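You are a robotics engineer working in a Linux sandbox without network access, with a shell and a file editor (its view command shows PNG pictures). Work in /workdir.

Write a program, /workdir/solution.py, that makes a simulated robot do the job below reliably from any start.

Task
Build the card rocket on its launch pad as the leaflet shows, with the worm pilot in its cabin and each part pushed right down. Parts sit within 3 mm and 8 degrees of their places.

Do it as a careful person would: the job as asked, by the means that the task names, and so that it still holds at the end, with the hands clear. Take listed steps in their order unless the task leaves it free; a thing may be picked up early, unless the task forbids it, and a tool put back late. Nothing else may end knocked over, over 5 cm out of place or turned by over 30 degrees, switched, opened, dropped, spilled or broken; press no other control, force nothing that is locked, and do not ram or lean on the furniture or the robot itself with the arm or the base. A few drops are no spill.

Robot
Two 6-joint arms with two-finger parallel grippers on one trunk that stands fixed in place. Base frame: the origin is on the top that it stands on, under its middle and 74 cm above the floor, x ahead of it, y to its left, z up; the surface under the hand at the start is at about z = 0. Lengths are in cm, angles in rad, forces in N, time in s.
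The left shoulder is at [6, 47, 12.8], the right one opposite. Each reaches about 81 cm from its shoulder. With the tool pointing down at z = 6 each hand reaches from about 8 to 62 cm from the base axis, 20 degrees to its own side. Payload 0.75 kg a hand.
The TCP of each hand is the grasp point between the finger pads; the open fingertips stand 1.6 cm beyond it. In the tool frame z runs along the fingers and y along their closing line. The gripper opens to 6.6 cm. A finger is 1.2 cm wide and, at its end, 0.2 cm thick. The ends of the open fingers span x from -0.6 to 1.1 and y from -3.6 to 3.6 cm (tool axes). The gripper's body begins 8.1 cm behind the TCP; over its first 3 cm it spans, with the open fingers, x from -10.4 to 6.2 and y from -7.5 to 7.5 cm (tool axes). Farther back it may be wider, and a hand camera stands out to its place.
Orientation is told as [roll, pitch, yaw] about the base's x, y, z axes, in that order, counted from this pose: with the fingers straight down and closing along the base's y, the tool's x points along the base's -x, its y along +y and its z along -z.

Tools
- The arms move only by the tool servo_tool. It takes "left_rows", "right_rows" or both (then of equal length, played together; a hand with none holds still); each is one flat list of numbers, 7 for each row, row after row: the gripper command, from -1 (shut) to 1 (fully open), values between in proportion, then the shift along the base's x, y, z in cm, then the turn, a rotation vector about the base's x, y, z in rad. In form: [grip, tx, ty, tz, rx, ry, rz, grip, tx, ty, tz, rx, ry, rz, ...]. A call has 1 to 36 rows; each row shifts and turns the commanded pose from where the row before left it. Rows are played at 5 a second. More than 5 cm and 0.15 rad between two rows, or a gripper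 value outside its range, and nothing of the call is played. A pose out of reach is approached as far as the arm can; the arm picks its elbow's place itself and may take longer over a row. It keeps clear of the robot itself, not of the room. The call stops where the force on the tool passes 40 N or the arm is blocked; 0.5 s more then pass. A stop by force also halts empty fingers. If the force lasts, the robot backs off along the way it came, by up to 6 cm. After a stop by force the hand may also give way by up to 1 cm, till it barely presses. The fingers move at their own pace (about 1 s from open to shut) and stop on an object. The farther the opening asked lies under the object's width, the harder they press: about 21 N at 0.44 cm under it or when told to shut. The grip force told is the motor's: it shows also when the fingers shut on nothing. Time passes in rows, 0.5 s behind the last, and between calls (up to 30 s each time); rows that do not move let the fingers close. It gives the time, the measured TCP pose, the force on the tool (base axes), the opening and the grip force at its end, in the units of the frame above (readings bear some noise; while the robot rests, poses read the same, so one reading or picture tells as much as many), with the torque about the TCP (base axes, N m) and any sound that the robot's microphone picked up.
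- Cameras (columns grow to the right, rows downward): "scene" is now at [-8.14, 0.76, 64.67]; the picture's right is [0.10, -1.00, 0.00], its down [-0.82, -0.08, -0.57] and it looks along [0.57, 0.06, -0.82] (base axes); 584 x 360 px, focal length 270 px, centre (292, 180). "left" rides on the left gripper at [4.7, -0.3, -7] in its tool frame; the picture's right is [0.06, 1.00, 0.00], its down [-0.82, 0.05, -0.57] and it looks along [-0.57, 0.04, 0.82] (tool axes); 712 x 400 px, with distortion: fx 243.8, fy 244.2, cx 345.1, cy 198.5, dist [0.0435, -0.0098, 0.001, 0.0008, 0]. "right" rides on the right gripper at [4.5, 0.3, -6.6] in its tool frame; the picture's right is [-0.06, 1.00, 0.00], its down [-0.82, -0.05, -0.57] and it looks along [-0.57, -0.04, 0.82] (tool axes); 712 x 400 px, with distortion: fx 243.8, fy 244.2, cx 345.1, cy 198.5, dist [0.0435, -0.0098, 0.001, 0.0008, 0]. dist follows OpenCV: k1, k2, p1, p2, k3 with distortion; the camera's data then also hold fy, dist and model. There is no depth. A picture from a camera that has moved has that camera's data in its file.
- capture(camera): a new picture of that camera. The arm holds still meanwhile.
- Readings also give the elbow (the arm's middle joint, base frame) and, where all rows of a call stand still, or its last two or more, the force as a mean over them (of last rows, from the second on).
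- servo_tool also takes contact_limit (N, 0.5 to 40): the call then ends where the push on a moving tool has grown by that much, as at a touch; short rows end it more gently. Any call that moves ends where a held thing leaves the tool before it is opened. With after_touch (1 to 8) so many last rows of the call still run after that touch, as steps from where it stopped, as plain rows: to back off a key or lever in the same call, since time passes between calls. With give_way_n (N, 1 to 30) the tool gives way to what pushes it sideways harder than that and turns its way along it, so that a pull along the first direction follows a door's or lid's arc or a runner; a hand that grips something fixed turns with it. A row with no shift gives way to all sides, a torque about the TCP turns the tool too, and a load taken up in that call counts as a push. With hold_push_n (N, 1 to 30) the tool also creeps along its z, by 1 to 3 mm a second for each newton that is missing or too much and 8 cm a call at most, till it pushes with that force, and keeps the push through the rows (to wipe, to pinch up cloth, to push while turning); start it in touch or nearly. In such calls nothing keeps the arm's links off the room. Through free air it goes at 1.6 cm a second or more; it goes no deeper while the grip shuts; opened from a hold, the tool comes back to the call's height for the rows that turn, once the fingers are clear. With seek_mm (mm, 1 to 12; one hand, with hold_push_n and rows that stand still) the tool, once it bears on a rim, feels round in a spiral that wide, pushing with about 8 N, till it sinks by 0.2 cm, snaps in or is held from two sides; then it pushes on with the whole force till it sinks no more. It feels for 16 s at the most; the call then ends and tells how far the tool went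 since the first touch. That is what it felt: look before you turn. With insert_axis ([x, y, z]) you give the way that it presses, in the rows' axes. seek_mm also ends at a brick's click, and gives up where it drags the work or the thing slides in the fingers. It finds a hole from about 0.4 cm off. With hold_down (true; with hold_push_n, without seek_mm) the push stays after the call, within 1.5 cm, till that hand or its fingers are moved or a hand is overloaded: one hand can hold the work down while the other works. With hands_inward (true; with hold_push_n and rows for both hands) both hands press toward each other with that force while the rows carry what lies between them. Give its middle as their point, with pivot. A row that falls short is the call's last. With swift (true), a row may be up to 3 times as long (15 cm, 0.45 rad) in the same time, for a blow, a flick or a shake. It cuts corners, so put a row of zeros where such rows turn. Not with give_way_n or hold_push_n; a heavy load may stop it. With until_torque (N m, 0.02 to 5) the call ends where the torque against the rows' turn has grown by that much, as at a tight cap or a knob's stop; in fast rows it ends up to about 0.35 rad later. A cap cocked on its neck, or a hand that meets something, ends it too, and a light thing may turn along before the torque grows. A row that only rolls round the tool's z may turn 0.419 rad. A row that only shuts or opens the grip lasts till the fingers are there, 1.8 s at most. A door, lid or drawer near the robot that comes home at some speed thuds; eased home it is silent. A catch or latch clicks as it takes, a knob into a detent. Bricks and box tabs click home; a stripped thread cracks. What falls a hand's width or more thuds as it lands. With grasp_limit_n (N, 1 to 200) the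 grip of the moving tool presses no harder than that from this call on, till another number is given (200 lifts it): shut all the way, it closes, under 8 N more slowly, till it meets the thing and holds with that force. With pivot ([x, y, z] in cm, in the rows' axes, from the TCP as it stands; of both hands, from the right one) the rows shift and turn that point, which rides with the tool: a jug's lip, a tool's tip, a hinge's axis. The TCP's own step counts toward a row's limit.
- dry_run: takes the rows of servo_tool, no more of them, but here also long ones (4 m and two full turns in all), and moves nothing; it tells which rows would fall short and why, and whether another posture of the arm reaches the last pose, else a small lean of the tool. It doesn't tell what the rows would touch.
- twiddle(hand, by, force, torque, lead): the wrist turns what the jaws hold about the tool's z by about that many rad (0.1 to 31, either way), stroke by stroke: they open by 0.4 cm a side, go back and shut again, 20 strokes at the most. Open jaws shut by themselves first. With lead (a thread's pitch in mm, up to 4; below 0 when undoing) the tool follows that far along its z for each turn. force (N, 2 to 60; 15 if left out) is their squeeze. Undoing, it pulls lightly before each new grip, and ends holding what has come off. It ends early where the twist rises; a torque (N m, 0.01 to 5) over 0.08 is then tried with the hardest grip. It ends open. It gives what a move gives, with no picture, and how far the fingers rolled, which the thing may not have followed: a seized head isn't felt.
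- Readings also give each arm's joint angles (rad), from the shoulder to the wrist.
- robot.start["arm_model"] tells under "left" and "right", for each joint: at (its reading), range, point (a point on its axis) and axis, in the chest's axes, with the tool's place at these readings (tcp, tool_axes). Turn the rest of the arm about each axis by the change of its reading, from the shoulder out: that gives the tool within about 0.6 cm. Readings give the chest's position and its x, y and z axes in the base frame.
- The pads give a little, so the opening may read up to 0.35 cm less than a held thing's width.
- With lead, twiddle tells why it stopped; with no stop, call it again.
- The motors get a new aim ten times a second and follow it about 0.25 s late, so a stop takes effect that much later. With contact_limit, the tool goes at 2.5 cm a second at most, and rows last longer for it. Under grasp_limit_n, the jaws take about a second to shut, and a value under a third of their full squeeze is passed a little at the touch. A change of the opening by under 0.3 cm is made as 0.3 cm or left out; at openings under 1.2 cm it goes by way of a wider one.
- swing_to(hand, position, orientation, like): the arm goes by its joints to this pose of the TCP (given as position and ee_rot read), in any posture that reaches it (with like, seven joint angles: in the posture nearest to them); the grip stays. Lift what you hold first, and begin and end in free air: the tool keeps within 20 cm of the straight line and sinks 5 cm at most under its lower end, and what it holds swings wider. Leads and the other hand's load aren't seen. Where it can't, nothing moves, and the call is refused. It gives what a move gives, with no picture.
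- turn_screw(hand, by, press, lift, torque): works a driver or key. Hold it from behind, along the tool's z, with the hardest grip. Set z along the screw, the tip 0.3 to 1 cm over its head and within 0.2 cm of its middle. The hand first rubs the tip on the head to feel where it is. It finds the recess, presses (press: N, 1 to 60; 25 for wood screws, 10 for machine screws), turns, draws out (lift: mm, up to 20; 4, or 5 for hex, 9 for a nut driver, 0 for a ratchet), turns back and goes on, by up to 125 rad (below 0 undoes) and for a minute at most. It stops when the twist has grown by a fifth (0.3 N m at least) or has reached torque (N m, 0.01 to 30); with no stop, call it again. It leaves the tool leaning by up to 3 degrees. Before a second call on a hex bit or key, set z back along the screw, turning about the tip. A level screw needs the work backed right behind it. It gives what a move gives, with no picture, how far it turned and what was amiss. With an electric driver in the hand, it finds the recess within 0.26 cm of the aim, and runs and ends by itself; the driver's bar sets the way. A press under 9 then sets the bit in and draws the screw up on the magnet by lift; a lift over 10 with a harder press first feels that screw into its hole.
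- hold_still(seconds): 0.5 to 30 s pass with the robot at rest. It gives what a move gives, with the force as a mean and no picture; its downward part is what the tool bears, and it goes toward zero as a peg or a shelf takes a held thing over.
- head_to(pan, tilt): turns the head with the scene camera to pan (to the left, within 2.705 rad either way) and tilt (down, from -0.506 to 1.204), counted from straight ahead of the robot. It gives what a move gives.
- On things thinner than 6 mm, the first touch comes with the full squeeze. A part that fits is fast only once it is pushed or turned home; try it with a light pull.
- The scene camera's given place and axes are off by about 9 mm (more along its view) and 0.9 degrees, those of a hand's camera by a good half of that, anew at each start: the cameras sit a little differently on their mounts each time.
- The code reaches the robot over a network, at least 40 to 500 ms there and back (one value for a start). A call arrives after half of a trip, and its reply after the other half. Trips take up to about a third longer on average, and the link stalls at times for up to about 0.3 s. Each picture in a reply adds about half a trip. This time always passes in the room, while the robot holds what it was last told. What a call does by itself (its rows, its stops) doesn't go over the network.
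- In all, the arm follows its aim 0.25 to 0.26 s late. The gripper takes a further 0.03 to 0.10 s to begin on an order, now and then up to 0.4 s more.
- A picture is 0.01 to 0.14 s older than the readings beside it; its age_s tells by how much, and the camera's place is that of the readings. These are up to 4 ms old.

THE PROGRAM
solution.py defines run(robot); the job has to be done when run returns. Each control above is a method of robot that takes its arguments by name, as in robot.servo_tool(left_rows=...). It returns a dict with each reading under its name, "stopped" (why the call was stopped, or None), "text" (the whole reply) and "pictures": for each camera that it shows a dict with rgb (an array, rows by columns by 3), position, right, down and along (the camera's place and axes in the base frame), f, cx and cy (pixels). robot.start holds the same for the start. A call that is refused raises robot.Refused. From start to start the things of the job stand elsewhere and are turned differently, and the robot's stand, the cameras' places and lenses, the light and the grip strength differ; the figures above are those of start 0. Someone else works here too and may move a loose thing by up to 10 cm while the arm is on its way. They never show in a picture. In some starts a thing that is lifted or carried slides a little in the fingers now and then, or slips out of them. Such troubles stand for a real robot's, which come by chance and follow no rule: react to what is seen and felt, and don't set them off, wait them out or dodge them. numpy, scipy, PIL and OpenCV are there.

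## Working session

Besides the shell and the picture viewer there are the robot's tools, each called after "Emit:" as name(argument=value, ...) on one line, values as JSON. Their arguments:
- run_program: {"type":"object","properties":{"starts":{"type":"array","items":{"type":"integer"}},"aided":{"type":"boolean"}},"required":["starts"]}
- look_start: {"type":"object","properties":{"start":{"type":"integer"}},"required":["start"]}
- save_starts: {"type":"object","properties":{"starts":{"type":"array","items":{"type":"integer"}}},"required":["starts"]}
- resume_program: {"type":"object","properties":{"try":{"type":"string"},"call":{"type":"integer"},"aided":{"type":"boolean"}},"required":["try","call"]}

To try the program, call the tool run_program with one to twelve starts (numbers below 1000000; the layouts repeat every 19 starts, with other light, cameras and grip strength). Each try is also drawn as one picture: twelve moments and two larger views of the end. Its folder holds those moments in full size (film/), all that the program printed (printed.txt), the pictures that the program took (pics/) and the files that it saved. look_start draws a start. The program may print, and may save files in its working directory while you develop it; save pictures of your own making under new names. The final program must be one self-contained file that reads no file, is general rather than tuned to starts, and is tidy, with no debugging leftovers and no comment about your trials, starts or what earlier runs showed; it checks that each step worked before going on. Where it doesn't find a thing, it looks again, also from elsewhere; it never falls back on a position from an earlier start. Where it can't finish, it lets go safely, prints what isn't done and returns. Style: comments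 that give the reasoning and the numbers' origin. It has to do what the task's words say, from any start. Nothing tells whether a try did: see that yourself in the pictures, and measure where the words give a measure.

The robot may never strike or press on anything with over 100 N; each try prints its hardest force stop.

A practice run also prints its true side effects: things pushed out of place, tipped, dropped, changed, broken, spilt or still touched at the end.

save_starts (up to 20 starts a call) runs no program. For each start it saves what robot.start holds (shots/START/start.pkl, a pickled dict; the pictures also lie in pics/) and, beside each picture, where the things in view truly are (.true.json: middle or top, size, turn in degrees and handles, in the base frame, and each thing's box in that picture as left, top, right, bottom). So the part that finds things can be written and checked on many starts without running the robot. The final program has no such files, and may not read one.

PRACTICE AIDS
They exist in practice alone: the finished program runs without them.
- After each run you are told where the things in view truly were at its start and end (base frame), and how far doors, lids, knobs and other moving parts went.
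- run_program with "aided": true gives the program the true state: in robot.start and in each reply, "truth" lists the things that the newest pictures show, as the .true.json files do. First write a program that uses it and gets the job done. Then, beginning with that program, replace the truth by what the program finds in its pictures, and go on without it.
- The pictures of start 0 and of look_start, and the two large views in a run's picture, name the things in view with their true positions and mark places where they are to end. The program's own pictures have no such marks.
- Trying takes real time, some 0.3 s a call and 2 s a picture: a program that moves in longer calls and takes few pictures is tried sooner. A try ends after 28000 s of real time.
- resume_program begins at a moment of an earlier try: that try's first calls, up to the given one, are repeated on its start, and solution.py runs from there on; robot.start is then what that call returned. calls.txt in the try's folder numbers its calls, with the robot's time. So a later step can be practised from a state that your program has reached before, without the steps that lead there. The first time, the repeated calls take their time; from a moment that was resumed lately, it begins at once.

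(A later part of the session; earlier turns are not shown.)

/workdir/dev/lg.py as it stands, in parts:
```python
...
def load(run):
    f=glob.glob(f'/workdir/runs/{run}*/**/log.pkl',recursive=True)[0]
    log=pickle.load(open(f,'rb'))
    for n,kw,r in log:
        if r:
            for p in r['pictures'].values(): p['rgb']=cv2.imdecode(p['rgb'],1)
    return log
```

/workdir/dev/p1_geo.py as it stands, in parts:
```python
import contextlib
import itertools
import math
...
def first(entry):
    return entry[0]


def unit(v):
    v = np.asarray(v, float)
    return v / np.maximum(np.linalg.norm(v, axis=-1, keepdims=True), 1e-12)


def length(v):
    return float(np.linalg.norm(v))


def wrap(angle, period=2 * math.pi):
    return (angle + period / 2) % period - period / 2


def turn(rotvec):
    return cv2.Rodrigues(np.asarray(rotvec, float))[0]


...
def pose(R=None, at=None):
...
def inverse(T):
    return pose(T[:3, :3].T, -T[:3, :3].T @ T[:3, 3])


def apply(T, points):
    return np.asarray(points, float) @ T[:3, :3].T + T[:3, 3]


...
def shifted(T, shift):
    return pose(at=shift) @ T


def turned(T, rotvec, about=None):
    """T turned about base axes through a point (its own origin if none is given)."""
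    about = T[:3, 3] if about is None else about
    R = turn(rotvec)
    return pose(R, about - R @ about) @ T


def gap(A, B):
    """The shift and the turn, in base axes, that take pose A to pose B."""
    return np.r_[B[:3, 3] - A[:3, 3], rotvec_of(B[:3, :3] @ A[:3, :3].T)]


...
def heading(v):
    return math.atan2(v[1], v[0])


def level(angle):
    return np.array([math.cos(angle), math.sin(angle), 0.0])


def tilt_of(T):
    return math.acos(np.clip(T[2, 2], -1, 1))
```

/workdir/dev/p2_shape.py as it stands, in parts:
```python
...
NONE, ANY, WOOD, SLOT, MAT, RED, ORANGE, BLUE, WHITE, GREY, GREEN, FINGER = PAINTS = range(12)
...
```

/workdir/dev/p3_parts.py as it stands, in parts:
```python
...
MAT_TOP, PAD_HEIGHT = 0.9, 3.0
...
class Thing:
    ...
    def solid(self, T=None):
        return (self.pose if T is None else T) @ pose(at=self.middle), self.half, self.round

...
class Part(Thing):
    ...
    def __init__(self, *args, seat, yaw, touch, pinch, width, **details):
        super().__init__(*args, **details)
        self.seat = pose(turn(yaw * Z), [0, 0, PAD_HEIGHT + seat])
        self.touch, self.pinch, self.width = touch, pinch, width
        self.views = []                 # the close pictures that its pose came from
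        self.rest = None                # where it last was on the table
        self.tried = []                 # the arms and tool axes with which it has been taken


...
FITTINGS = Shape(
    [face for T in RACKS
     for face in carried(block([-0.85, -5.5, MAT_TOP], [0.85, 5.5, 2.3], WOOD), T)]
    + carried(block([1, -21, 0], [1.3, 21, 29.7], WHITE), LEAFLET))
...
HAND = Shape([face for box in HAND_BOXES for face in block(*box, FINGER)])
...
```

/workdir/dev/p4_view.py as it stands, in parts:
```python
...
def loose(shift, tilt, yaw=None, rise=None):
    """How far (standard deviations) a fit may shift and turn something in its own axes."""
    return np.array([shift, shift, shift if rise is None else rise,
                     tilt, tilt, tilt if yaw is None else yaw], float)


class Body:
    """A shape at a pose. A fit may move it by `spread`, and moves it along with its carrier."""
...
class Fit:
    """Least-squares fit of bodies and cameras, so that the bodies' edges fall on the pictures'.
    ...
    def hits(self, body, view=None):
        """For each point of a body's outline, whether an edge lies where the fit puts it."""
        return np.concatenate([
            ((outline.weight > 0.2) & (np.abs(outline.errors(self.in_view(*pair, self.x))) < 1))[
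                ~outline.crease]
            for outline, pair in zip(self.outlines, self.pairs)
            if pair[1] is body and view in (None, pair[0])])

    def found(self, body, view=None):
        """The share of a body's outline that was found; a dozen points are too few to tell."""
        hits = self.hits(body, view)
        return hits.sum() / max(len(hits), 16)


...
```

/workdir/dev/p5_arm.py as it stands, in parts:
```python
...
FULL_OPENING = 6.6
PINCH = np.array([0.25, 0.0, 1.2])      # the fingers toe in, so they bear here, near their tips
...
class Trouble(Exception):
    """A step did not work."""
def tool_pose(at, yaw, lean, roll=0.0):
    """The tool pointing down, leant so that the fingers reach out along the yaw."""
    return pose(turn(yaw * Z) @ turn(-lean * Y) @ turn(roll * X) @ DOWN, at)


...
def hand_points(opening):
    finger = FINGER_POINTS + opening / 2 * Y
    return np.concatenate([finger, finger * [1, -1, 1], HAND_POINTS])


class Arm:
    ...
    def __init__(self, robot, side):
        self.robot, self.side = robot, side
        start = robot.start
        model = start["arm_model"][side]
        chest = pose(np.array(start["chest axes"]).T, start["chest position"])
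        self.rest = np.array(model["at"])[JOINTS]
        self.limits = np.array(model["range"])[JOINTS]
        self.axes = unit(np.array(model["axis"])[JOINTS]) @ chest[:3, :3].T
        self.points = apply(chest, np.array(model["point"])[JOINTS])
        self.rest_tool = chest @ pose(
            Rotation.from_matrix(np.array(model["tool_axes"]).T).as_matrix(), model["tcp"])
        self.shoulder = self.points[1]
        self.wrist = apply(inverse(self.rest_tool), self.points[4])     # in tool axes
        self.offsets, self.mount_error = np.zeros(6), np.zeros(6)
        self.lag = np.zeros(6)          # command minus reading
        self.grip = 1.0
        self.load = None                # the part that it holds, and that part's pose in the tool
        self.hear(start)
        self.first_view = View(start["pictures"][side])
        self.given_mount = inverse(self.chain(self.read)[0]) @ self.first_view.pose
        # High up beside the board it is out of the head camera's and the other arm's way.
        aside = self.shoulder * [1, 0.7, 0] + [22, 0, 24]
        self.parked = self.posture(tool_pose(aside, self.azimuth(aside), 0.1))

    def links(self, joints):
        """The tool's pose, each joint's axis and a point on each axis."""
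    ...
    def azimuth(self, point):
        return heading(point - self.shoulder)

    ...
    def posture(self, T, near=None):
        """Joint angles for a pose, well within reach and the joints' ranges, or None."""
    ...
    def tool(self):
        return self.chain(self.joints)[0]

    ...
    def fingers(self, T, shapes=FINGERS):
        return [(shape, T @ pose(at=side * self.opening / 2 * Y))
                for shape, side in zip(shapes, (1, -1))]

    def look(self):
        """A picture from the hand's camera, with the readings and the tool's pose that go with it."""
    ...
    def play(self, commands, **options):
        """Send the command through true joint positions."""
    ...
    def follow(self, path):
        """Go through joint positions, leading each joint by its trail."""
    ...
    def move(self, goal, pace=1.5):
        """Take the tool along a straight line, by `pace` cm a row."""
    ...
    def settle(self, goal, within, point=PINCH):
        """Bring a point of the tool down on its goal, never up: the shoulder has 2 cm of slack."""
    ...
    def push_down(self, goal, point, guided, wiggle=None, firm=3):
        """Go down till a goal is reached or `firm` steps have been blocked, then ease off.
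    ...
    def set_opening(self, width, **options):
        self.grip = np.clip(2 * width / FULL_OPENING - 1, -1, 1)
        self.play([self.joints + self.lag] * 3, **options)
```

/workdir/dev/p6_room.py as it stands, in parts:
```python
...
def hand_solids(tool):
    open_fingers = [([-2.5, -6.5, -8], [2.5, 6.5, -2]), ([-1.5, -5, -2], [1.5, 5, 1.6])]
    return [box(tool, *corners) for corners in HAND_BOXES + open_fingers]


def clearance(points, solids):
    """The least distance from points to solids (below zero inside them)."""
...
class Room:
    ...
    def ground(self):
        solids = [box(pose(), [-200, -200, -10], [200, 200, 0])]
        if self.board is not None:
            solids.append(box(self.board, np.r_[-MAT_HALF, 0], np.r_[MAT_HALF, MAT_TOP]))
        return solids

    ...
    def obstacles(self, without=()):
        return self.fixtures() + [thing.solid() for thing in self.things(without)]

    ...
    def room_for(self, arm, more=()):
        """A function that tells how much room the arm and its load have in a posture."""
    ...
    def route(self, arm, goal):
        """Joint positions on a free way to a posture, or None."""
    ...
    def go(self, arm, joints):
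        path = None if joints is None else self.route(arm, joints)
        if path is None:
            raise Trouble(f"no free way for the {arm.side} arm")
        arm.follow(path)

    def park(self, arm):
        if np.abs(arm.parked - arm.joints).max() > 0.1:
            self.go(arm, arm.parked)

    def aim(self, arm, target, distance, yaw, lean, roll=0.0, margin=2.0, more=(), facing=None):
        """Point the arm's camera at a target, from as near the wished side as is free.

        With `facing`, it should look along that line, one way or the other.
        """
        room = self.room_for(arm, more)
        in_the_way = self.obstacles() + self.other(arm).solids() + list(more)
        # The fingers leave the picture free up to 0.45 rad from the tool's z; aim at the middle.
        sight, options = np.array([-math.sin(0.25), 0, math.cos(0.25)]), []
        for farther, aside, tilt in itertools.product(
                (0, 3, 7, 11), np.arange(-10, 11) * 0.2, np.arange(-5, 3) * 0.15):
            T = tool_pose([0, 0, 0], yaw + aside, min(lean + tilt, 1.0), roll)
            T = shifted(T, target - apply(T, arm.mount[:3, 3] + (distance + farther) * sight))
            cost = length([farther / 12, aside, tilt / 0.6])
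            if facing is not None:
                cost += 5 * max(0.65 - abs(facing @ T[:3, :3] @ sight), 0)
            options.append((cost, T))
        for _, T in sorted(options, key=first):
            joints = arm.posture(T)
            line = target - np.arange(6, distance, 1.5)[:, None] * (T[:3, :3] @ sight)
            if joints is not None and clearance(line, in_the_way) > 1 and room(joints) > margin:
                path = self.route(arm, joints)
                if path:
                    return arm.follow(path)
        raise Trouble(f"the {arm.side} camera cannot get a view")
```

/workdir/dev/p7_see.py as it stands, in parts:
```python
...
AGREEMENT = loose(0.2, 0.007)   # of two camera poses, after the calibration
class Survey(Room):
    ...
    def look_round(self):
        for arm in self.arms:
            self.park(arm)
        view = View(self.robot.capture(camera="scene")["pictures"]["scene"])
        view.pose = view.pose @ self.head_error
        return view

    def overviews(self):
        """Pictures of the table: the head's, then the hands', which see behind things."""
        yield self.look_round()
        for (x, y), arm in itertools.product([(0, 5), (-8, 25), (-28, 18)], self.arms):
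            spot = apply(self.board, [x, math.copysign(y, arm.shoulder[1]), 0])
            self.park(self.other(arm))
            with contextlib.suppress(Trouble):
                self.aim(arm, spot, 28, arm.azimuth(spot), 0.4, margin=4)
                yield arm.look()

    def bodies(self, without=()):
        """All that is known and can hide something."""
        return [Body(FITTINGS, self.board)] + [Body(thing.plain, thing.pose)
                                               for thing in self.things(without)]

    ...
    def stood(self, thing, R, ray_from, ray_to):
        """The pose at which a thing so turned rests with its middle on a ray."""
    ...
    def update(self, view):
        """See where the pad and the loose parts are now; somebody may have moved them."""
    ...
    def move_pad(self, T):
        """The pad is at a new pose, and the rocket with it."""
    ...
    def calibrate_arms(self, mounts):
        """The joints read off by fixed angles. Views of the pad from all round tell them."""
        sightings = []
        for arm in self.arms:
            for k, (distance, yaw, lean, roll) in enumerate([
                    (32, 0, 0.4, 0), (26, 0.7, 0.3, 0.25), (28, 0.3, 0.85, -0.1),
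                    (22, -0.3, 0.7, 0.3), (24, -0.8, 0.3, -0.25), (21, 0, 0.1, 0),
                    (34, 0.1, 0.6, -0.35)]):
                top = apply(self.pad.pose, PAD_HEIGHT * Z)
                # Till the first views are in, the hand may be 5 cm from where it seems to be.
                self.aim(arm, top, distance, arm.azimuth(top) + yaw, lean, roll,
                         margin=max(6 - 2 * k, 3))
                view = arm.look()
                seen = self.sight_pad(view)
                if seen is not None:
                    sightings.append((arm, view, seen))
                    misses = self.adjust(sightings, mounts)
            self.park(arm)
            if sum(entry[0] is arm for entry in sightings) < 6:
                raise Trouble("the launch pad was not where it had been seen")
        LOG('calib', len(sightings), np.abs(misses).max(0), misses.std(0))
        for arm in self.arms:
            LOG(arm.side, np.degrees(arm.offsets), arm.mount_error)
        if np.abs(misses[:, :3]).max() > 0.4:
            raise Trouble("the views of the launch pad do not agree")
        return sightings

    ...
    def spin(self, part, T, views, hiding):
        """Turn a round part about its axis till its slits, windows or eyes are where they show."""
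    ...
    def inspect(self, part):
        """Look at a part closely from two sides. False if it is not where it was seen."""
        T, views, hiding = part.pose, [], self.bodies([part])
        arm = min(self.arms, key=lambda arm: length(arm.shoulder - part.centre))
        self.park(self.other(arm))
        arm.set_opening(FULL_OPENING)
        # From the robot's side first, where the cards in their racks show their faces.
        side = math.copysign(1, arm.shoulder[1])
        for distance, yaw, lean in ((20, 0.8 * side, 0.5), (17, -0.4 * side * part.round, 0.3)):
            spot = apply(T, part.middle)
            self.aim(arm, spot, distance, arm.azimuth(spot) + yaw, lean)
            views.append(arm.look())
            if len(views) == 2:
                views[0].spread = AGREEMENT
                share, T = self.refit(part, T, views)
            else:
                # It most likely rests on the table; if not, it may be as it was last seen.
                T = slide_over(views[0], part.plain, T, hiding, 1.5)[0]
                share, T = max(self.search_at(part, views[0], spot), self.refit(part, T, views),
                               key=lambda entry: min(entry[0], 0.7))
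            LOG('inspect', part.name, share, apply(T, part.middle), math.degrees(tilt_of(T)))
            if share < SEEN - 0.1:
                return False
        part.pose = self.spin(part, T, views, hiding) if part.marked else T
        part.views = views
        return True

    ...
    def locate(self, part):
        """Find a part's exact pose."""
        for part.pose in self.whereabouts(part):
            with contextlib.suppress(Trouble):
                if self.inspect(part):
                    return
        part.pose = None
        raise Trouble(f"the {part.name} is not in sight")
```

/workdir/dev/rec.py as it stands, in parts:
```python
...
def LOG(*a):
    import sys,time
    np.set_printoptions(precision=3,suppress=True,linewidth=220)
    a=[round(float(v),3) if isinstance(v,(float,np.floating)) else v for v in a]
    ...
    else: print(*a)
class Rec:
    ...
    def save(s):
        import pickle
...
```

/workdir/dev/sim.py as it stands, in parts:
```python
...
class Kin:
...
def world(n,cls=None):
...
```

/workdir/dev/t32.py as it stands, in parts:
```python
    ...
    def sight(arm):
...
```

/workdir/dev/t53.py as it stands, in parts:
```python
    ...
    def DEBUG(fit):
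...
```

```bash
cd /workdir/dev; python3 - <<'EOF'
s=open('p6_room.py').read()
s=s.replace('''        With `facing`, it should look along that line, one way or the other.
''','''        With `facing`, it should look along that line, one way or the other. False if it cannot.
''')
s=s.replace('''                if path:
                    return arm.follow(path)
        raise Trouble(f"the {arm.side} camera cannot get a view")
''','''                if path:
                    arm.follow(path)
                    return True
        return False
''')
open('p6_room.py','w').write(s)
s=open('p1_geo.py').read()
s=s.replace('import contextlib\n','')
s=s.replace('''def gap(A, B):''','''def spins(T, step):
    """T turned about its own z by all multiples of a step."""
    return [T @ pose(turn(k * step * Z)) for k in range(round(2 * math.pi / step))]


def gap(A, B):''')
open('p1_geo.py','w').write(s)
s=open('p7_see.py').read()
s=s.replace('''            with contextlib.suppress(Trouble):
                self.aim(arm, spot, 28, arm.azimuth(spot), 0.4, margin=4)
                yield arm.look()
''','''            if self.aim(arm, spot, 28, arm.azimuth(spot), 0.4, margin=4):
                yield arm.look()
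''')
s=s.replace('''            with contextlib.suppress(Trouble):
                if self.inspect(part):
                    return
''','''            if self.inspect(part):
                return
''')
s=s.replace('''            self.aim(arm, spot, distance, arm.azimuth(spot) + yaw, lean)
''','''            if not self.aim(arm, spot, distance, arm.azimuth(spot) + yaw, lean):
                return False
''')
s=s.replace('''                self.aim(arm, top, distance, arm.azimuth(top) + yaw, lean, roll,
                         margin=max(6 - 2 * k, 3))
''','''                if not self.aim(arm, top, distance, arm.azimuth(top) + yaw, lean, roll,
                                margin=max(6 - 2 * k, 3)):
                    continue
''')
open('p7_see.py','w').write(s)
s=open('p5_arm.py').read()
s=s.replace('''        self.load = None                # the part that it holds, and that part's pose in the tool
''','''        self.load = None                # the part that it holds, and that part's pose in the tool
        self.attempts = 0               # to put this load in its place
''')
open('p5_arm.py','w').write(s)
EOF
cat > p8_plan.py <<'EOF'
# ---------------------------------------------------------------- choosing grasps

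BACK_OFF = 6.0          # along the fingers: their tips are then clear of the tallest part


def opening_for(part):
    return min(part.width + 2.2, FULL_OPENING)


def effort(arm, T):
    """How awkward a pose is; the best points down, a little outward, on a bent arm."""
    stretch = arm.stretch(T)
    if T[2, 2] > -0.5 or abs(T[2, 1]) > 0.4 or stretch > 58.5:
        return np.inf
    out = level(arm.azimuth(T[:3, 3]))
    return (length(T[:3, 2] - unit(0.2 * out - Z)) ** 2 + 0.06 * (1 + T[:3, 0] @ out) ** 2
            + 2 * T[2, 1] ** 2 + max(stretch - 54, 0) ** 2 / 100)


class Planner(Survey):
    """Chooses the arm and the grasp with which a part goes from where it is to a place."""

    def grasps(self, part, start):
        """Poses of the tool in a part's frame: across it, and pitched about the closing line."""
        if part.round:
            # One of them closes level, however the part is tilted.
            yaws, offsets = heading(start[2, :3]) + np.arange(24) * math.pi / 12, [0]
        else:
            # The second card is held beside its middle, for the fingers to pass the first.
            yaws, offsets = [0, math.pi], [-2.0, 2.0] if self.built else [0]
        for yaw, offset, pitch in itertools.product(yaws, offsets, np.arange(-31, 32) * 0.1):
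            T = tool_pose([0, 0, 0], yaw, pitch)
            yield shifted(T, offset * X + part.pinch * Z - apply(T, PINCH))

    def seats(self, part):
        """The poses in which a part is right down in its place."""
        return spins(self.pad.pose @ part.seat, part.period or math.pi / 6)

    def on_rocket(self, place):
        return length((place - self.pad.pose)[:2, 3]) < 3

    def rise(self, part, place):
        """How far a part must be lifted from a place to be clear of all that is there."""
        if not self.on_rocket(place):
            return 3.0
        tops = [built.seat[2, 3] + 2 * built.half[2] for built in self.built]
        return max([PAD_HEIGHT] + tops) - part.seat[2, 3] + 2.0

    def tightness(self, arm, part, place, grasp):
        """How little room the open hand has at a place, backed off from it and lifted from it."""
        T, points, joints, room = place @ grasp, hand_points(opening_for(part)), None, np.inf
        rocket = self.built if self.on_rocket(place) else []
        other = self.other(arm)
        solids = self.obstacles([part] + rocket) + other.solids(other.parked)
        for U in (T, T @ pose(at=-BACK_OFF * Z), shifted(T, self.rise(part, place) * Z)):
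            joints = arm.posture(U, joints)
            if joints is None:
                return np.inf
            # Brushing the table does no harm, and the hand sees its height well.
            room = min(room, arm.room(joints, points, solids),
                       clearance(apply(U, points), self.ground()) + 0.5)
        # At the rocket the hand knows its place best, so it may come closer.
        points = apply(T, np.concatenate([points, hand_points(part.width)]))
        room = min(room, 3 * clearance(points, [built.solid() for built in rocket]))
        return max(2 - room, 0) ** 2 / 4 if room > 0.5 else np.inf

    def plan(self, part, places, start=None):
        """The cost, arm, grasp and place of the best way to one of some places, or None."""
        holder = self.holder(part) if start is None else None
        start = part.pose if start is None else start
        takes = ([(holder, inverse(holder.load[1]))] if holder
                 else list(itertools.product(self.arms, self.grasps(part, start))))
        options = []
        for k, (arm, grasp) in enumerate(takes):
            cost = 0 if holder else effort(arm, start @ grasp)
            if cost < np.inf:
                # A way that has been tried in vain gives way to others.
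                cost += 0.2 * sum(used is arm and length(gap(T, start @ grasp)[3:]) < 0.3
                                  for used, T in part.tried)
                options += [(cost + effort(arm, place @ grasp), k, place) for place in places]
        best, at_start = (np.inf,), {0: 0} if holder else {}
        for cost, k, place in sorted(options, key=first):
            if cost >= best[0]:
                break
            arm, grasp = takes[k]
            if k not in at_start:
                at_start[k] = self.tightness(arm, part, start, grasp)
            cost += at_start[k]
            if cost < best[0]:
                cost += self.tightness(arm, part, place, grasp)
                best = min(best, (cost, arm, grasp, place), key=first)
        if best[1:]:
            _, arm, grasp, place = best
            LOG('plan', part.name, arm.side, best[0], 'take', (start @ grasp)[:3, 2], 'put', (place @ grasp)[:3, 2], (place @ grasp)[:3, 0], 'at', place[:3, 3], place[2, 2], len(options), len(at_start))
        return best if best[1:] else None

    def free_spots(self, part):
        """Places on the mat with room all round for a part, the roomiest and nearest first."""
        spots = apply(self.board, [(x, y, MAT_TOP) for x in np.arange(-22, 0, 3.0)
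                                   for y in np.arange(-18, 19, 3.0)])
        solids = self.obstacles([part])
        room = np.array([clearance(spot[None] + Z, solids) for spot in spots])
        cost = np.linalg.norm(spots - part.centre, axis=1) - 8 * np.minimum(room, 7)
        return [spots[k] for k in np.argsort(cost)[:8] if room[k] > length(part.half) + 1]

    def rests(self, part):
        """Sets of poses in which a part can be put aside and taken again, the best first."""
        if not part.round:
            yield spins(part.rack, math.pi)
            return
        spots = self.free_spots(part)
        for spot in spots:
            yield spins(pose(at=spot), math.pi / 6)
        # What lies the wrong way round cannot be stood up in one go; it is first laid down anew.
        for spot in spots:
            lying = [self.stood(part, T[:3, :3] @ turn(part.lying * X), spot + Z, spot)
                     for T in spins(pose(), math.pi / 6)]
            onward = [(self.plan(part, self.seats(part), T), T) for T in lying]
            for _, T in sorted([(plan[0], T) for plan, T in onward if plan], key=first):
                yield spins(T, math.pi / 12)


EOF
git mv p8_job.py p9_job.py 2>/dev/null || mv p8_job.py p9_job.py
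cat > p9_job.py <<'EOF'
# ---------------------------------------------------------------- building

LIGHT_GRIP = 10         # holds every round part, and does not squash the card tubes
FIRM_GRIP = 200         # for the cards: held by their faces they take no harm, but swing easily


class Builder(Planner):
    """Takes each part, brings it over the rocket and pushes it home."""

    @staticmethod
    def feel_load(arm):
        if arm.opening < 0.1:           # a card reads 0.2
            part, arm.load = arm.load[0], None
            part.pose = None
            raise Trouble(f"the {part.name} has slipped out of the fingers")

    @staticmethod
    def slid(held):
        """Where a load may be: as it was, or slid or swung between the fingers."""
        return [turned(shifted(held, along * Z), pitch * Y, PINCH)
                for along, pitch in [(0, 0), (0.6, 0), (0, 0.25), (0, -0.25), (-0.6, 0)]]

    def check_load(self, arm):
        """See how a part sits in the fingers."""
        self.feel_load(arm)
        part, held = arm.load
        if not part.round:
            return                      # its own camera sees a card edge on
        view, tries = arm.look(), []
        for T in self.slid(held):
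            body = Body(part.shape, view.tool @ T, loose(0.3, 0.12, yaw=0.1 * part.marked))
            fit = Fit([view], [body], reaches=(12, 8, 5, 3, 2, 2))
            tries.append((fit.found(body), inverse(view.tool) @ fit.pose(body)))
            if tries[-1][0] > 0.7:
                break
        share, now = max(tries, key=first)
        LOG('in hand', share, gap(held, now), arm.opening)
        if share > 0.4:
            arm.load = part, now

    def pick(self, arm, part, grasp):
        part.tried.append((arm, part.pose @ grasp))
        self.park(self.other(arm))
        arm.set_opening(opening_for(part))
        joints = arm.posture(part.pose @ grasp)
        self.go(arm, arm.posture(part.pose @ grasp @ pose(at=-BACK_OFF * Z), joints))
        # A last look, in this arm's own reckoning: the part may have been moved meanwhile.
        view = arm.look()
        for earlier in part.views:
            earlier.spread = AGREEMENT
        body = Body(part.shape, part.pose,
                    loose(0.3, 0.05, yaw=0.1 * (part.marked or not part.round)))
        fit = Fit([view] + part.views, [body], self.bodies([part]), spacing=2.0)
        LOG('hover', fit.found(body, view), gap(part.pose, fit.pose(body)))
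        if fit.found(body, view) < 0.4:
            raise Trouble(f"the {part.name} is no longer where it was")
        part.pose = fit.pose(body)
        if part.rack is None:
            part.rack = part.pose
        take = part.pose @ grasp
        arm.move(take @ pose(at=-2 * Z))
        arm.settle(take, 0.08)
        arm.set_opening(0, grasp_limit_n=LIGHT_GRIP if part.round else FIRM_GRIP)
        LOG('took', arm.miss(take, PINCH), arm.opening)
        if not max(part.width - 0.6, 0.1) < arm.opening < part.width + 0.4:
            arm.set_opening(opening_for(part))
            raise Trouble(f"the fingers did not get the {part.name}")
        # The fingers centre what they shut on, and turn a card square to them.
        held = inverse(arm.tool) @ part.pose
        held = turned(held, gap(held, inverse(grasp))[3:] * [1, 0, not part.round], PINCH)
        arm.load, arm.attempts = (part, shifted(held, -apply(held, part.pinch * Z)[1] * Y)), 0
        arm.move(shifted(arm.tool, self.rise(part, part.pose) * Z), 0.6)
        self.check_load(arm)

    @staticmethod
    def let_go(arm):
        part, held = arm.load
        part.pose, arm.load = arm.tool @ held, None
        arm.set_opening(opening_for(part))
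        arm.move(arm.tool @ pose(at=-BACK_OFF * Z), 1.0)

    def set_aside(self, part):
        """Put a part down on the table so that it can be taken anew."""
        plan = next(filter(None, (self.plan(part, places) for places in self.rests(part))), None)
        if not plan:
            raise Trouble(f"the {part.name} cannot be turned the right way")
        _, arm, grasp, place = plan
        if not arm.load:
            self.pick(arm, part, grasp)
        self.park(self.other(arm))
        self.go(arm, arm.posture(shifted(place, 3 * Z) @ grasp))
        self.check_load(arm)
        goal = place @ inverse(arm.load[1])
        arm.settle(shifted(goal, (0.6 if part.round else 1.5) * Z), 0.1)   # the racks are 1.1 deep
        arm.push_down(goal, PINCH, 0.3)
        self.let_go(arm)

    def bring(self, arm, put):
        """Carry the load over the rocket, with the other hand's camera watching from the side."""
        part, watcher = arm.load[0], self.other(arm)
        seat = self.pad.pose @ part.seat
        above = shifted(put, self.rise(part, seat) * Z)
        joint = apply(seat, (min(part.touch, 3) + 1) * Z)
        watcher.set_opening(FULL_OPENING)
        # It looks along the closing line, which is across the carrying hand's own line of sight.
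        if not self.aim(watcher, joint, 18, watcher.azimuth(joint), 0.85,
                        more=hand_solids(put) + hand_solids(above), facing=put[:3, 1]):
            raise Trouble(f"the {watcher.side} camera cannot get a view of the rocket")
        self.go(arm, arm.posture(above))
        self.check_load(arm)

    def pair_of_views(self, arm):
        own, side = arm.look(), self.other(arm).look()
        side.spread = AGREEMENT
        return own, side

    def measure(self, arm, views, part, guesses):
        """Fit the rocket, and a part near one of some poses, in both hands' pictures.

        Returns the part's pose and its seat's, as this arm reckons.
        """
        hiding = [Body(FITTINGS, self.board), Body(HAND, views[0].tool)]
        hiding += [Body(*finger) for finger in arm.fingers(views[0].tool)]
        pad = Body(self.pad.plain, self.pad.pose, loose(0.3, 0.005, yaw=0.02))
        rocket = [pad] + [Body(built.shape, built.pose, carrier=pad) for built in self.built]
        top, tries = rocket[-1], []
        if self.built:
            top.spread = loose(0.06, 0.005)
        for T in guesses:
            # A card can swing in the fingers, but they keep its faces square to them.
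            body = Body(part.shape, T, loose(0.3, 0.08, yaw=0.08 * bool(part.period)))
            if arm.load and not part.round:
                body.spread[[3, 5]] = 0.015
            fit = Fit(views, rocket + [body], hiding, reaches=(10, 6, 4, 2, 2))
            tries.append((fit.found(body), fit, body))
            LOG('measure', *['%.2f/%d' % (fit.found(b, v), len(fit.hits(b, v))) for b in (pad, top, body) for v in views], 'pad', gap(self.pad.pose, fit.pose(pad)), 'part', gap(T, fit.pose(body)), 'side', gap(views[1].pose, fit.pose(views[1]))[:3])
            if min(fit.found(body, view) for view in views) > 0.7:
                break
        share, fit, body = max(tries, key=first)
        DEBUG(fit)
        if max(fit.found(pad), fit.found(top)) < 0.5:
            raise Trouble("the rocket is no longer where it was")
        if fit.found(top) < 0.25 and len(fit.hits(top)) > 60:
            raise Trouble(f"the {self.built.pop().name} has come off the rocket")
        if share < 0.4:
            raise Trouble(f"the {part.name} cannot be made out over the rocket")
        if part.period > math.pi:       # the pilot's face may not have shown before
            views[1].pose = fit.pose(views[1])
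            body.pose = self.spin(part, fit.pose(body), views, hiding + rocket)
            fit = Fit(views, rocket + [body], hiding, reaches=(4, 2, 2))
        seat = fit.pose(pad) @ part.seat
        if self.built and self.built[-1].round:
            seat[:2, 3] = apply(fit.pose(top), self.built[-1].middle)[:2]
        self.move_pad(fit.pose(pad))
        return fit.pose(body), seat

    def take_aim(self, arm):
        """The tool's pose that puts its load in its seat with the least turn, from a look at both."""
        self.feel_load(arm)
        part, held = arm.load
        views = self.pair_of_views(arm)
        guesses = [views[0].tool @ T for T in self.slid(held)]
        guesses += [shifted(guesses[0], rise * Z) for rise in (0.7, 1.4)]   # if it has caught
        now, seat = self.measure(arm, views, part, guesses)
        arm.load = part, inverse(views[0].tool) @ now
        spun = gap(seat, now)[5]
        spun -= wrap(spun, part.period) if part.period else 0
        return turned(seat, spun * Z) @ inverse(arm.load[1])

    def insert(self, arm, put):
        """Line the load up over the rocket and push it home; if it catches, lift and aim anew."""
        part = arm.load[0]
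        arm.attempts += 1
        self.bring(arm, put)
        x, y, _ = (self.pad.pose @ part.seat)[:3, :3].T
        # Cards catch at the slot's ends, and the slit tube on the cards unless it is square to them.
        wiggle = (0.25 * x, 0.25 * y, 0.04 * (part.paint == BLUE)) if part.round else (0.45 * x, 0, 0)
        catch, pushes, pushed = part.touch, 0, False
        for _ in range(16):
            goal = self.take_aim(arm)
            foot = arm.load[1][:3, 3]
            miss, askew = arm.miss(goal, foot), length(gap(arm.tool, goal)[3:])
            LOG('off', miss, gap(arm.tool, goal)[3:])
            height = -miss[2]
            if pushed:
                # Past the lead-in, what is still high is better pressed than held.
                entered = height < min(part.touch - 0.5, 0.6) and (part.round or pushes > 2)
                if askew < 0.08 and (height < 0.2 or entered):
                    return self.let_go(arm)
                catch, pushed = min(height + 0.6, part.touch), False
                if part.round or askew > 0.08:
                    catch = part.touch
                arm.move(shifted(arm.tool, (catch + 1.1 - height) * Z), 0.6)
            elif askew > 0.3:
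                arm.move(shifted(arm.tool, max(part.touch + 2 - height, 0) * Z))
                self.bring(arm, goal)
            # The lead-ins are 2 mm wide; steering takes out what is left of that.
            elif height > catch + 0.9 or length(miss[:2]) > 0.15 or askew > 0.03:
                above = catch + (1.2 if height > catch + 1.6 else 0.45)
                arm.settle(shifted(goal, above * Z), 0.06, foot)
            else:
                # The orange card only passes the red one at first; they lock at 2.4.
                arm.push_down(goal, foot, min(part.touch - 0.3, 2.1), wiggle)
                pushes, pushed = pushes + 1, True
        raise Trouble(f"the {part.name} does not go in")

    def misfit(self, arm, part):
        """How a part that has been let go is off its place: its middle's shift, its tilt and turn."""
        home = self.pad.pose @ part.seat
        home = turned(home, gap(home, part.pose)[5] * Z)
        guesses = [home, part.pose] + [shifted(home, share * part.touch * Z) for share in (0.5, 1)]
        part.pose, _ = self.measure(arm, self.pair_of_views(arm), part, guesses)
        off = inverse(self.pad.pose @ part.seat) @ part.pose
        spun = wrap(heading(off[:, 0]), part.period) if part.period else 0
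        LOG('placed', part.name, apply(off, part.middle) - part.middle, math.degrees(tilt_of(off)), math.degrees(spun), TRUE(self, part))
        return apply(off, part.middle) - part.middle, tilt_of(off), abs(spun)

    def press(self, arm, part, firm):
        """Press on a round part with the fingertips, set so far apart that they centre on its top."""
        top, room = apply(part.pose, 2 * part.half[2] * Z), self.room_for(arm)
        poses = [tool_pose([0, 0, 0], yaw, lean) for yaw in np.arange(24) * math.pi / 12
                 for lean in np.arange(-2, 7) * 0.1]
        poses = [shifted(T, top - apply(T, PINCH)) for T in poses]
        for T in sorted(poses, key=lambda T: effort(arm, T) + 0.1 * length(gap(T, arm.tool)[3:])):
            joints = arm.posture(T @ pose(at=-4 * Z))
            if joints is not None and arm.posture(T, joints) is not None and room(joints) > 1.5:
                break
        else:
            raise Trouble(f"no room to press the {part.name} down")
        arm.set_opening(min(1.25 * part.half[0], 3.0))
        self.go(arm, joints)
        arm.settle(shifted(T, 0.8 * Z), 0.1)
        # They bear 1 cm inside a tube, and 2 cm below the cone's tip.
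        arm.push_down(shifted(T, -3 * Z), PINCH, 2.5, firm=firm)
        arm.move(shifted(T, Z), 0.6)
        arm.move(T @ pose(at=-3 * Z))
        arm.set_opening(FULL_OPENING)

    def seat(self, arm, part):
        """See that a part is right down and square; press it if it is not."""
        shift, tilt, spun = self.misfit(arm, part)
        for firm in (5, 8):
            # The cone is 16 cm above the slit tube's foot, so there 1 degree comes to 3 mm.
            square = tilt < (0.05 if part.paint == GREEN else 0.016)
            entered = shift[2] < part.touch - 0.3 and tilt < 0.1 and spun < 0.1
            if part.round and entered and not (square and shift[2] < 0.08 and length(shift) < 0.2):
                self.press(arm, part, firm)
                shift, tilt, spun = self.misfit(arm, part)
        # 3 mm and 8 degrees are allowed; the rest is for the error of measuring.
        if length(shift) > 0.26 or tilt > 0.08 or spun > 0.1:
            raise Trouble(f"the {part.name} does not sit right")
        self.built.append(part)

    def advance(self):
        """Put the next part on the rocket, or at least get it into a pose from which that works."""
        part = self.parts[len(self.built)]
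        for arm in self.arms:
            if arm.load and (arm.load[0] is not part or arm.attempts > 1):
                self.set_aside(arm.load[0])
        self.update(self.look_round())
        if not self.holder(part):
            self.locate(part)
        plan = self.plan(part, self.seats(part))
        if not plan:
            return self.set_aside(part)
        _, arm, grasp, place = plan
        if not arm.load:
            self.pick(arm, part, grasp)
        self.insert(arm, place @ grasp)
        self.seat(arm, part)

    def withdraw(self, arm):
        """After trouble, get clear: with a load straight up, without one back along the fingers."""
        arm.play([arm.joints + arm.lag] * 3)
        if arm.load:
            self.attempt(self.feel_load, arm)
        for _ in range(5):
            if self.room_for(arm)(arm.joints) < 1.5:
                arm.move(shifted(arm.tool, 2 * (Z if arm.load else -arm.tool[:3, 2])), 0.7)

    def attempt(self, step, *args):
        try:
            step(*args)
        except (Trouble, self.robot.Refused) as trouble:
            print(f"Setback: {trouble}.")
            LOG('TROUBLE', trouble)
            return False
        return True

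    def get_clear(self):
        for arm in self.arms:
            self.attempt(self.withdraw, arm)

    def build(self):
        for pan in (0.3, -0.3, 0.0):
            if self.attempt(self.prepare):
                break
            self.get_clear()
            self.robot.head_to(pan=pan, tilt=0.95)
        else:
            return
        best, rounds = 0, 0
        while len(self.built) < len(self.parts) and rounds < 8:
            if not self.attempt(self.advance):
                self.get_clear()
            best, rounds = (len(self.built), 0) if len(self.built) > best else (best, rounds + 1)

    def finish(self):
        """Put down whatever is still held, take the hands away and tell what is left."""
        for arm in self.arms:
            if arm.load:
                self.attempt(self.set_aside, arm.load[0])
        for arm in self.arms:
            self.attempt(self.park, arm)
        missing = [part.name for part in self.parts[len(self.built):]]
        print(f"Not in place: {', '.join(missing)}." if missing else "The rocket is built.")


EOF
sed -i 's/        self.rest = None                # where it last was on the table/        self.rack = None                # where it was first taken from/; s/# the arms and tool axes with which it has been taken/# the arms and tool poses with which it has been taken/' p3_parts.py
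cat > e7.py <<'EOF'
def TRUE(S,part):
    T={}
    for n,kw,r in S.robot.log[-8:]:
        if r.get('truth'): T=r['truth']
    pad=[t for t in T if t['name']=='launch pad']; ts=[t for t in T if t['name'] in part.name]
    if not pad or not ts: return None
    return [((np.array(t['centre'])-pad[0]['centre']-part.seat[:3,3]-part.middle+[0,0,1.5]).round(2).tolist(),t['yaw']-pad[0]['yaw'],t['tilt']) for t in ts]
def run(robot):
    robot=Rec(robot)
    try:
        S=Builder(robot); S.build(); S.finish(); LOG('BUILT',len(S.built))
    except Exception:
        import traceback; LOG(traceback.format_exc())
    finally: robot.save()
EOF
cat > t51.py <<'EOF'
from sim import *
kit.LOG=lambda *a:None
def carry(S,p,plan,watch):
    _,arm,grasp,place=plan; w=S.other(arm)
    S.park(w); arm.opening=opening_for(p); S.go(arm,arm.posture(p.pose@grasp@pose(at=-BACK_OFF*Z))); arm.move(p.pose@grasp); arm.load=p,inverse(grasp); arm.opening=p.width
    arm.move(shifted(arm.tool,3*Z)); S.check_load=lambda a:None
    if watch: S.bring(arm,place@grasp)
    else: S.go(arm,arm.posture(shifted(place,3*Z)@grasp))
    d=apply(place,2*Z)-(w.tool@w.mount)[:3,3]
    t='%s c%.1f T%.0f L%.0f'%(arm.side[0],plan[0],math.degrees(math.acos(-(p.pose@grasp)[2,2])),math.degrees(math.acos(-(place@grasp)[2,2])))
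    if watch: t+=' f%.2f'%abs(unit(d)@(place@grasp)[:3,1])
    else: t+=' ASIDE tilt%.0f ->'%math.degrees(tilt_of(place))
    arm.move(place@grasp); arm.load=None; p.pose=place; arm.opening=opening_for(p); arm.move(arm.tool@pose(at=-BACK_OFF*Z))
    return t
for n in map(int,sys.argv[1:]):
    S=world(n); row=[]; t0=time.time()
    for p in S.parts:
        t=''
        if p.pose is None: t='hid'
        else:
          try:
            plan=S.plan(p,S.seats(p))
            if not plan:
                plan=next(filter(None,(S.plan(p,pl) for pl in S.rests(p))),None)
                if plan: t=carry(S,p,plan,False)+' '; plan=S.plan(p,S.seats(p))
            t+=carry(S,p,plan,True) if plan else 'NOPLAN'
          except Trouble as e: t+=str(e).upper()
        for a in S.arms: a.load=None
        row.append(t); p.pose=S.pad.pose@p.seat; S.built.append(p)
        for a in S.arms:
            try: S.park(a)
            except Trouble as t: row.append('PARK'); a.read=a.parked
    print(n,'%.0fs'%(time.time()-t0),' | '.join(row),flush=True)
EOF
./mk.sh e7.py; (python3 t51.py 0 2 4 6 8 10 12 14 16 18 > /tmp/a.txt 2>&1 & python3 t51.py 1 3 5 7 9 11 13 15 17 > /tmp/b.txt 2>&1; wait); cat /tmp/a.txt /tmp/b.txt | sort -n
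```

```text
                     ~~~~~~^^^
    S=world(n); row=[]; t0=time.time()
    for a in S.arms: S.park(a)
    raise Trouble(f"no free way for the {arm.side} arm")
    self.go(arm, arm.parked)
    ~~~~~~~^^^^^^^^^^^^^^^^^
  File "/workdir/dev/p6_room.py", line 111, in go
  File "/workdir/dev/p6_room.py", line 116, in park
  File "/workdir/dev/sim.py", line 29, in world
  File "/workdir/dev/t51.py", line 16, in <module>
0 6s l c0.0 T11 L11 f0.65 | r c0.1 T6 L6 f0.82 | l c0.1 T21 L11 f0.72 | r c0.4 T11 L11 f0.66 | r c0.4 T11 L11 f0.62 | l c0.1 T23 L23 f0.86 | r c0.2 T17 L17 f0.76
Traceback (most recent call last):
kit.Trouble: no free way for the left arm
1 8s l c0.0 T17 L17 f0.79 | r c0.0 T11 L11 f0.60 | l c0.0 T17 L17 f0.66 | r c0.3 T6 L6 f0.66 | r c0.1 T6 L6 f0.67 | l c0.2 T29 L29 f0.72 | r c0.1 T6 L6 f0.70
2 7s r c0.0 T11 L11 f0.52 | r c0.1 T11 L11 f0.92 | l c0.1 T17 L17 f0.70 | r c0.5 T10 L11 f0.72 | r c0.5 T17 L17 f0.63 | l c0.3 T34 L34 f0.83 | r c0.3 T17 L17 f0.70
3 8s r c0.0 T11 L11 f0.49 | r c0.1 T6 L6 f0.77 | l c0.9 T44 L46 f0.72 | r c0.3 T6 L6 f0.66 | r c0.2 T0 L0 f0.67 | r c0.1 T17 L17 f0.93 | r c0.1 T6 L6 f0.78
4 16s r c0.0 T11 L11 f0.46 | r c0.0 T6 L6 f0.75 | l c0.3 T15 L2 ASIDE tilt90 -> r c0.9 T44 L46 f0.79 | r c0.3 T6 L6 f0.69 | r c0.3 T0 L0 f0.69 | NO FREE WAY FOR THE RIGHT ARM | r c0.1 T6 L6 f0.83
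5 7s l c0.1 T17 L17 f0.85 | r c0.0 T11 L11 f0.77 | l c0.0 T17 L17 f0.67 | r c0.4 T11 L11 f0.73 | r c0.2 T17 L17 f0.66 | l c0.2 T29 L29 f0.77 | r c0.2 T17 L17 f0.74
6 10s l c0.0 T11 L11 f0.68 | r c0.1 T6 L6 f0.69 | l c0.0 T17 L11 f0.74 | r c0.3 T6 L6 f0.65 | r c0.2 T0 L0 f0.77 | l c0.1 T23 L23 f0.82 | r c0.1 T11 L11 f0.72
7 9s r c0.0 T11 L11 f0.51 | r c0.1 T6 L6 f0.71 | l c0.1 T17 L17 f0.64 | r c0.4 T6 L6 f0.66 | r c0.2 T0 L0 f0.67 | NO FREE WAY FOR THE RIGHT ARM | r c0.1 T6 L6 f0.71
8 16s l c0.0 T11 L11 f0.67 | r c0.1 T6 L6 f0.69 | l c0.0 T11 L11 f0.67 | r c0.3 T6 L6 f0.69 | r c0.4 T3 L4 ASIDE tilt90 -> r c1.2 T50 L40 f0.66 | l c0.1 T28 L17 f0.75 | r c0.1 T11 L11 f0.72
10 12s l c0.0 T11 L11 f0.68 | r c0.1 T6 L6 f0.69 | l c0.0 T11 L11 f0.74 | r c0.3 T6 L6 f0.73 | r c0.2 T0 L0 f0.65 | l c0.1 T23 L23 f0.75 | r c1.9 T49 L57 f0.65
12 5s l c0.0 T11 L11 f0.70 | r c0.0 T11 L11 f0.72 | l c0.0 T11 L11 f0.73 | r c1.8 T42 L52 f0.83 | r c0.4 T11 L11 f0.61 | l c0.1 T23 L23 f0.81 | r c0.2 T17 L17 f0.72
14 9s l c0.0 T11 L11 f0.70 | r c0.1 T6 L6 f0.71 | l c0.0 T11 L11 f0.73 | r c0.3 T6 L6 f0.62 | r c0.3 T6 L6 f0.79 | l c0.0 T17 L17 f0.76 | r c2.0 T50 L57 f0.65
16 9s l c0.0 T17 L17 f0.71 | r c0.0 T11 L11 f0.46 | l c0.0 T17 L17 f0.52 | r c0.3 T6 L6 f0.67 | r c0.1 T6 L6 f0.82 | l c0.2 T29 L29 f0.83 | r c0.1 T6 L6 f0.67
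18 4s r c0.0 T11 L11 f0.57 | r c0.1 T11 L11 f0.70 | l c0.0 T17 L17 f0.69 | r c1.8 T33 L57 f0.92 | r c0.3 T6 L6 f0.76 | l c0.1 T23 L23 f0.78 | r c1.9 T52 L57 f0.93
```

```bash
cd /workdir/dev; ls /tmp/world*.pkl; cat > t58.py <<'EOF'
from sim import *
import sim
kit.LOG=lambda *a:None
for n in (4,7):
    S=world(n)
    for p in S.parts[:5]: p.pose=S.pad.pose@p.seat; S.built.append(p)
    p=S.parts[5]; c,arm,grasp,place=S.plan(p,S.seats(p)); print(n,c,arm.side,p.centre,(p.pose@grasp)[:3,2],(place@grasp)[:3,2],(place@grasp)[:3,0])
    j0=arm.posture(p.pose@grasp); j1=arm.posture(p.pose@grasp@pose(at=-BACK_OFF*Z)); j2=arm.posture(shifted(place@grasp,S.rise(p,place)*Z)); print(arm.joints,j0,j1,j2)
    arm.opening=6.6; room=S.room_for(arm); print('room',room(arm.joints),room(j1),S.route(arm,j1) is not None)
    arm.read=j0; arm.load=p,inverse(grasp); arm.opening=p.width; arm.move(shifted(arm.tool,3*Z)); room=S.room_for(arm); print(room(arm.joints),room(j2),S.route(arm,j2) is not None)
    S.check_load=lambda a:None
    try: S.bring(arm,place@grasp)
    except Trouble as t:
        w=S.other(arm); print(t,w.tool[:3,3],S.room_for(arm)(arm.joints),S.room_for(arm)(j2), w.links(w.joints)[2][[2,4]], arm.links(j2)[2][[2,4]])
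st=pickle.load(open('/workdir/shots/9/start.pkl','rb')); S=Builder(Kin(st)); S.board,S.pad.pose,P=pickle.load(open('/tmp/world9.pkl','rb'))
for p,T in zip(S.parts,P): p.pose=T; print(p.name,None if T is None else p.centre)
for a in S.arms: print(a.side,a.joints,a.parked,a.tool[:3,3],S.room_for(a)(a.joints),S.room_for(a)(a.parked))
EOF
python3 t58.py
```

```text
/tmp/world0.pkl
/tmp/world1.pkl
/tmp/world10.pkl
/tmp/world11.pkl
/tmp/world12.pkl
/tmp/world13.pkl
/tmp/world14.pkl
/tmp/world15.pkl
/tmp/world16.pkl
/tmp/world17.pkl
/tmp/world18.pkl
/tmp/world2.pkl
/tmp/world3.pkl
/tmp/world4.pkl
/tmp/world5.pkl
/tmp/world6.pkl
/tmp/world7.pkl
/tmp/world8.pkl
/tmp/world9.pkl
4 0.21519268886482573 right [35.6 10.1  4.1] [ 0.24   0.415 -0.878] [ 0.247  0.411 -0.878] [-0.452 -0.752 -0.479]
[ 0.57  -0.388  1.923  0.     1.507 -0.001] [ 1.101  0.756  1.001 -0.033  0.887  0.067] [ 1.104  0.597  1.107 -0.034  0.939  0.069] [ 0.93   0.085  1.421  0.053  1.139 -0.111]
room 3.849696658383664 4.272888341678079 True
2.9998319459109863 2.235879063988251 True
no free way for the right arm [22.556  2.364 23.132] 1.5469121664083958 2.235879063988251 [[ 6.592 41.609 42.883]
 [ 9.664 13.141 33.926]] [[ 11.081 -40.202  42.168]
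 [ 28.989 -16.212  44.1  ]]
7 0.13168724663197648 right [15.9 14.7  4.1] [ 0.101  0.376 -0.921] [ 0.101  0.376 -0.921] [-0.238 -0.89  -0.389]
[ 0.57  -0.388  1.923 -0.     1.507 -0.001] [ 1.426  0.754  0.973 -0.054  1.018  0.136] [ 1.432  0.62   1.027 -0.054  1.098  0.137] [ 0.994  0.068  1.412  0.126  1.281 -0.328]
room 3.872708160476577 4.382783755586638 True
2.999922855037025 2.2358855097678494 True
no free way for the right arm [25.67   9.689 27.197] 1.0819176514339983 2.2358855097678494 [[ 4.976 48.391 43.319]
 [22.77  24.41  40.393]] [[ 10.349 -40.279  42.302]
 [ 26.633 -15.238  44.999]]
red fin card [19.177  1.4    3.6  ]
orange fin card [ 17.783 -14.539   3.6  ]
slit tube [26.7 12.8  4.5]
cabin deck [ 16.6 -26.6   2.7]
worm pilot [ 25.2 -32.9   1.1]
cabin tube [37.5 12.3  4.1]
nose cone [ 34.7 -24.6   4.2]
left [0.977 0.827 0.255 0.002 2.075 0.976] [ 0.57  -0.388  1.924  0.     1.506 -0.001] [35.25   3.629 22.851] 13.20847257575912 20.46131739396877
right [ 0.676 -0.002  1.477 -0.     1.681  0.674] [ 0.57  -0.388  1.924 -0.     1.506 -0.001] [ 33.683 -24.811  25.732] 10.671985642458509 3.8334308791592093
```

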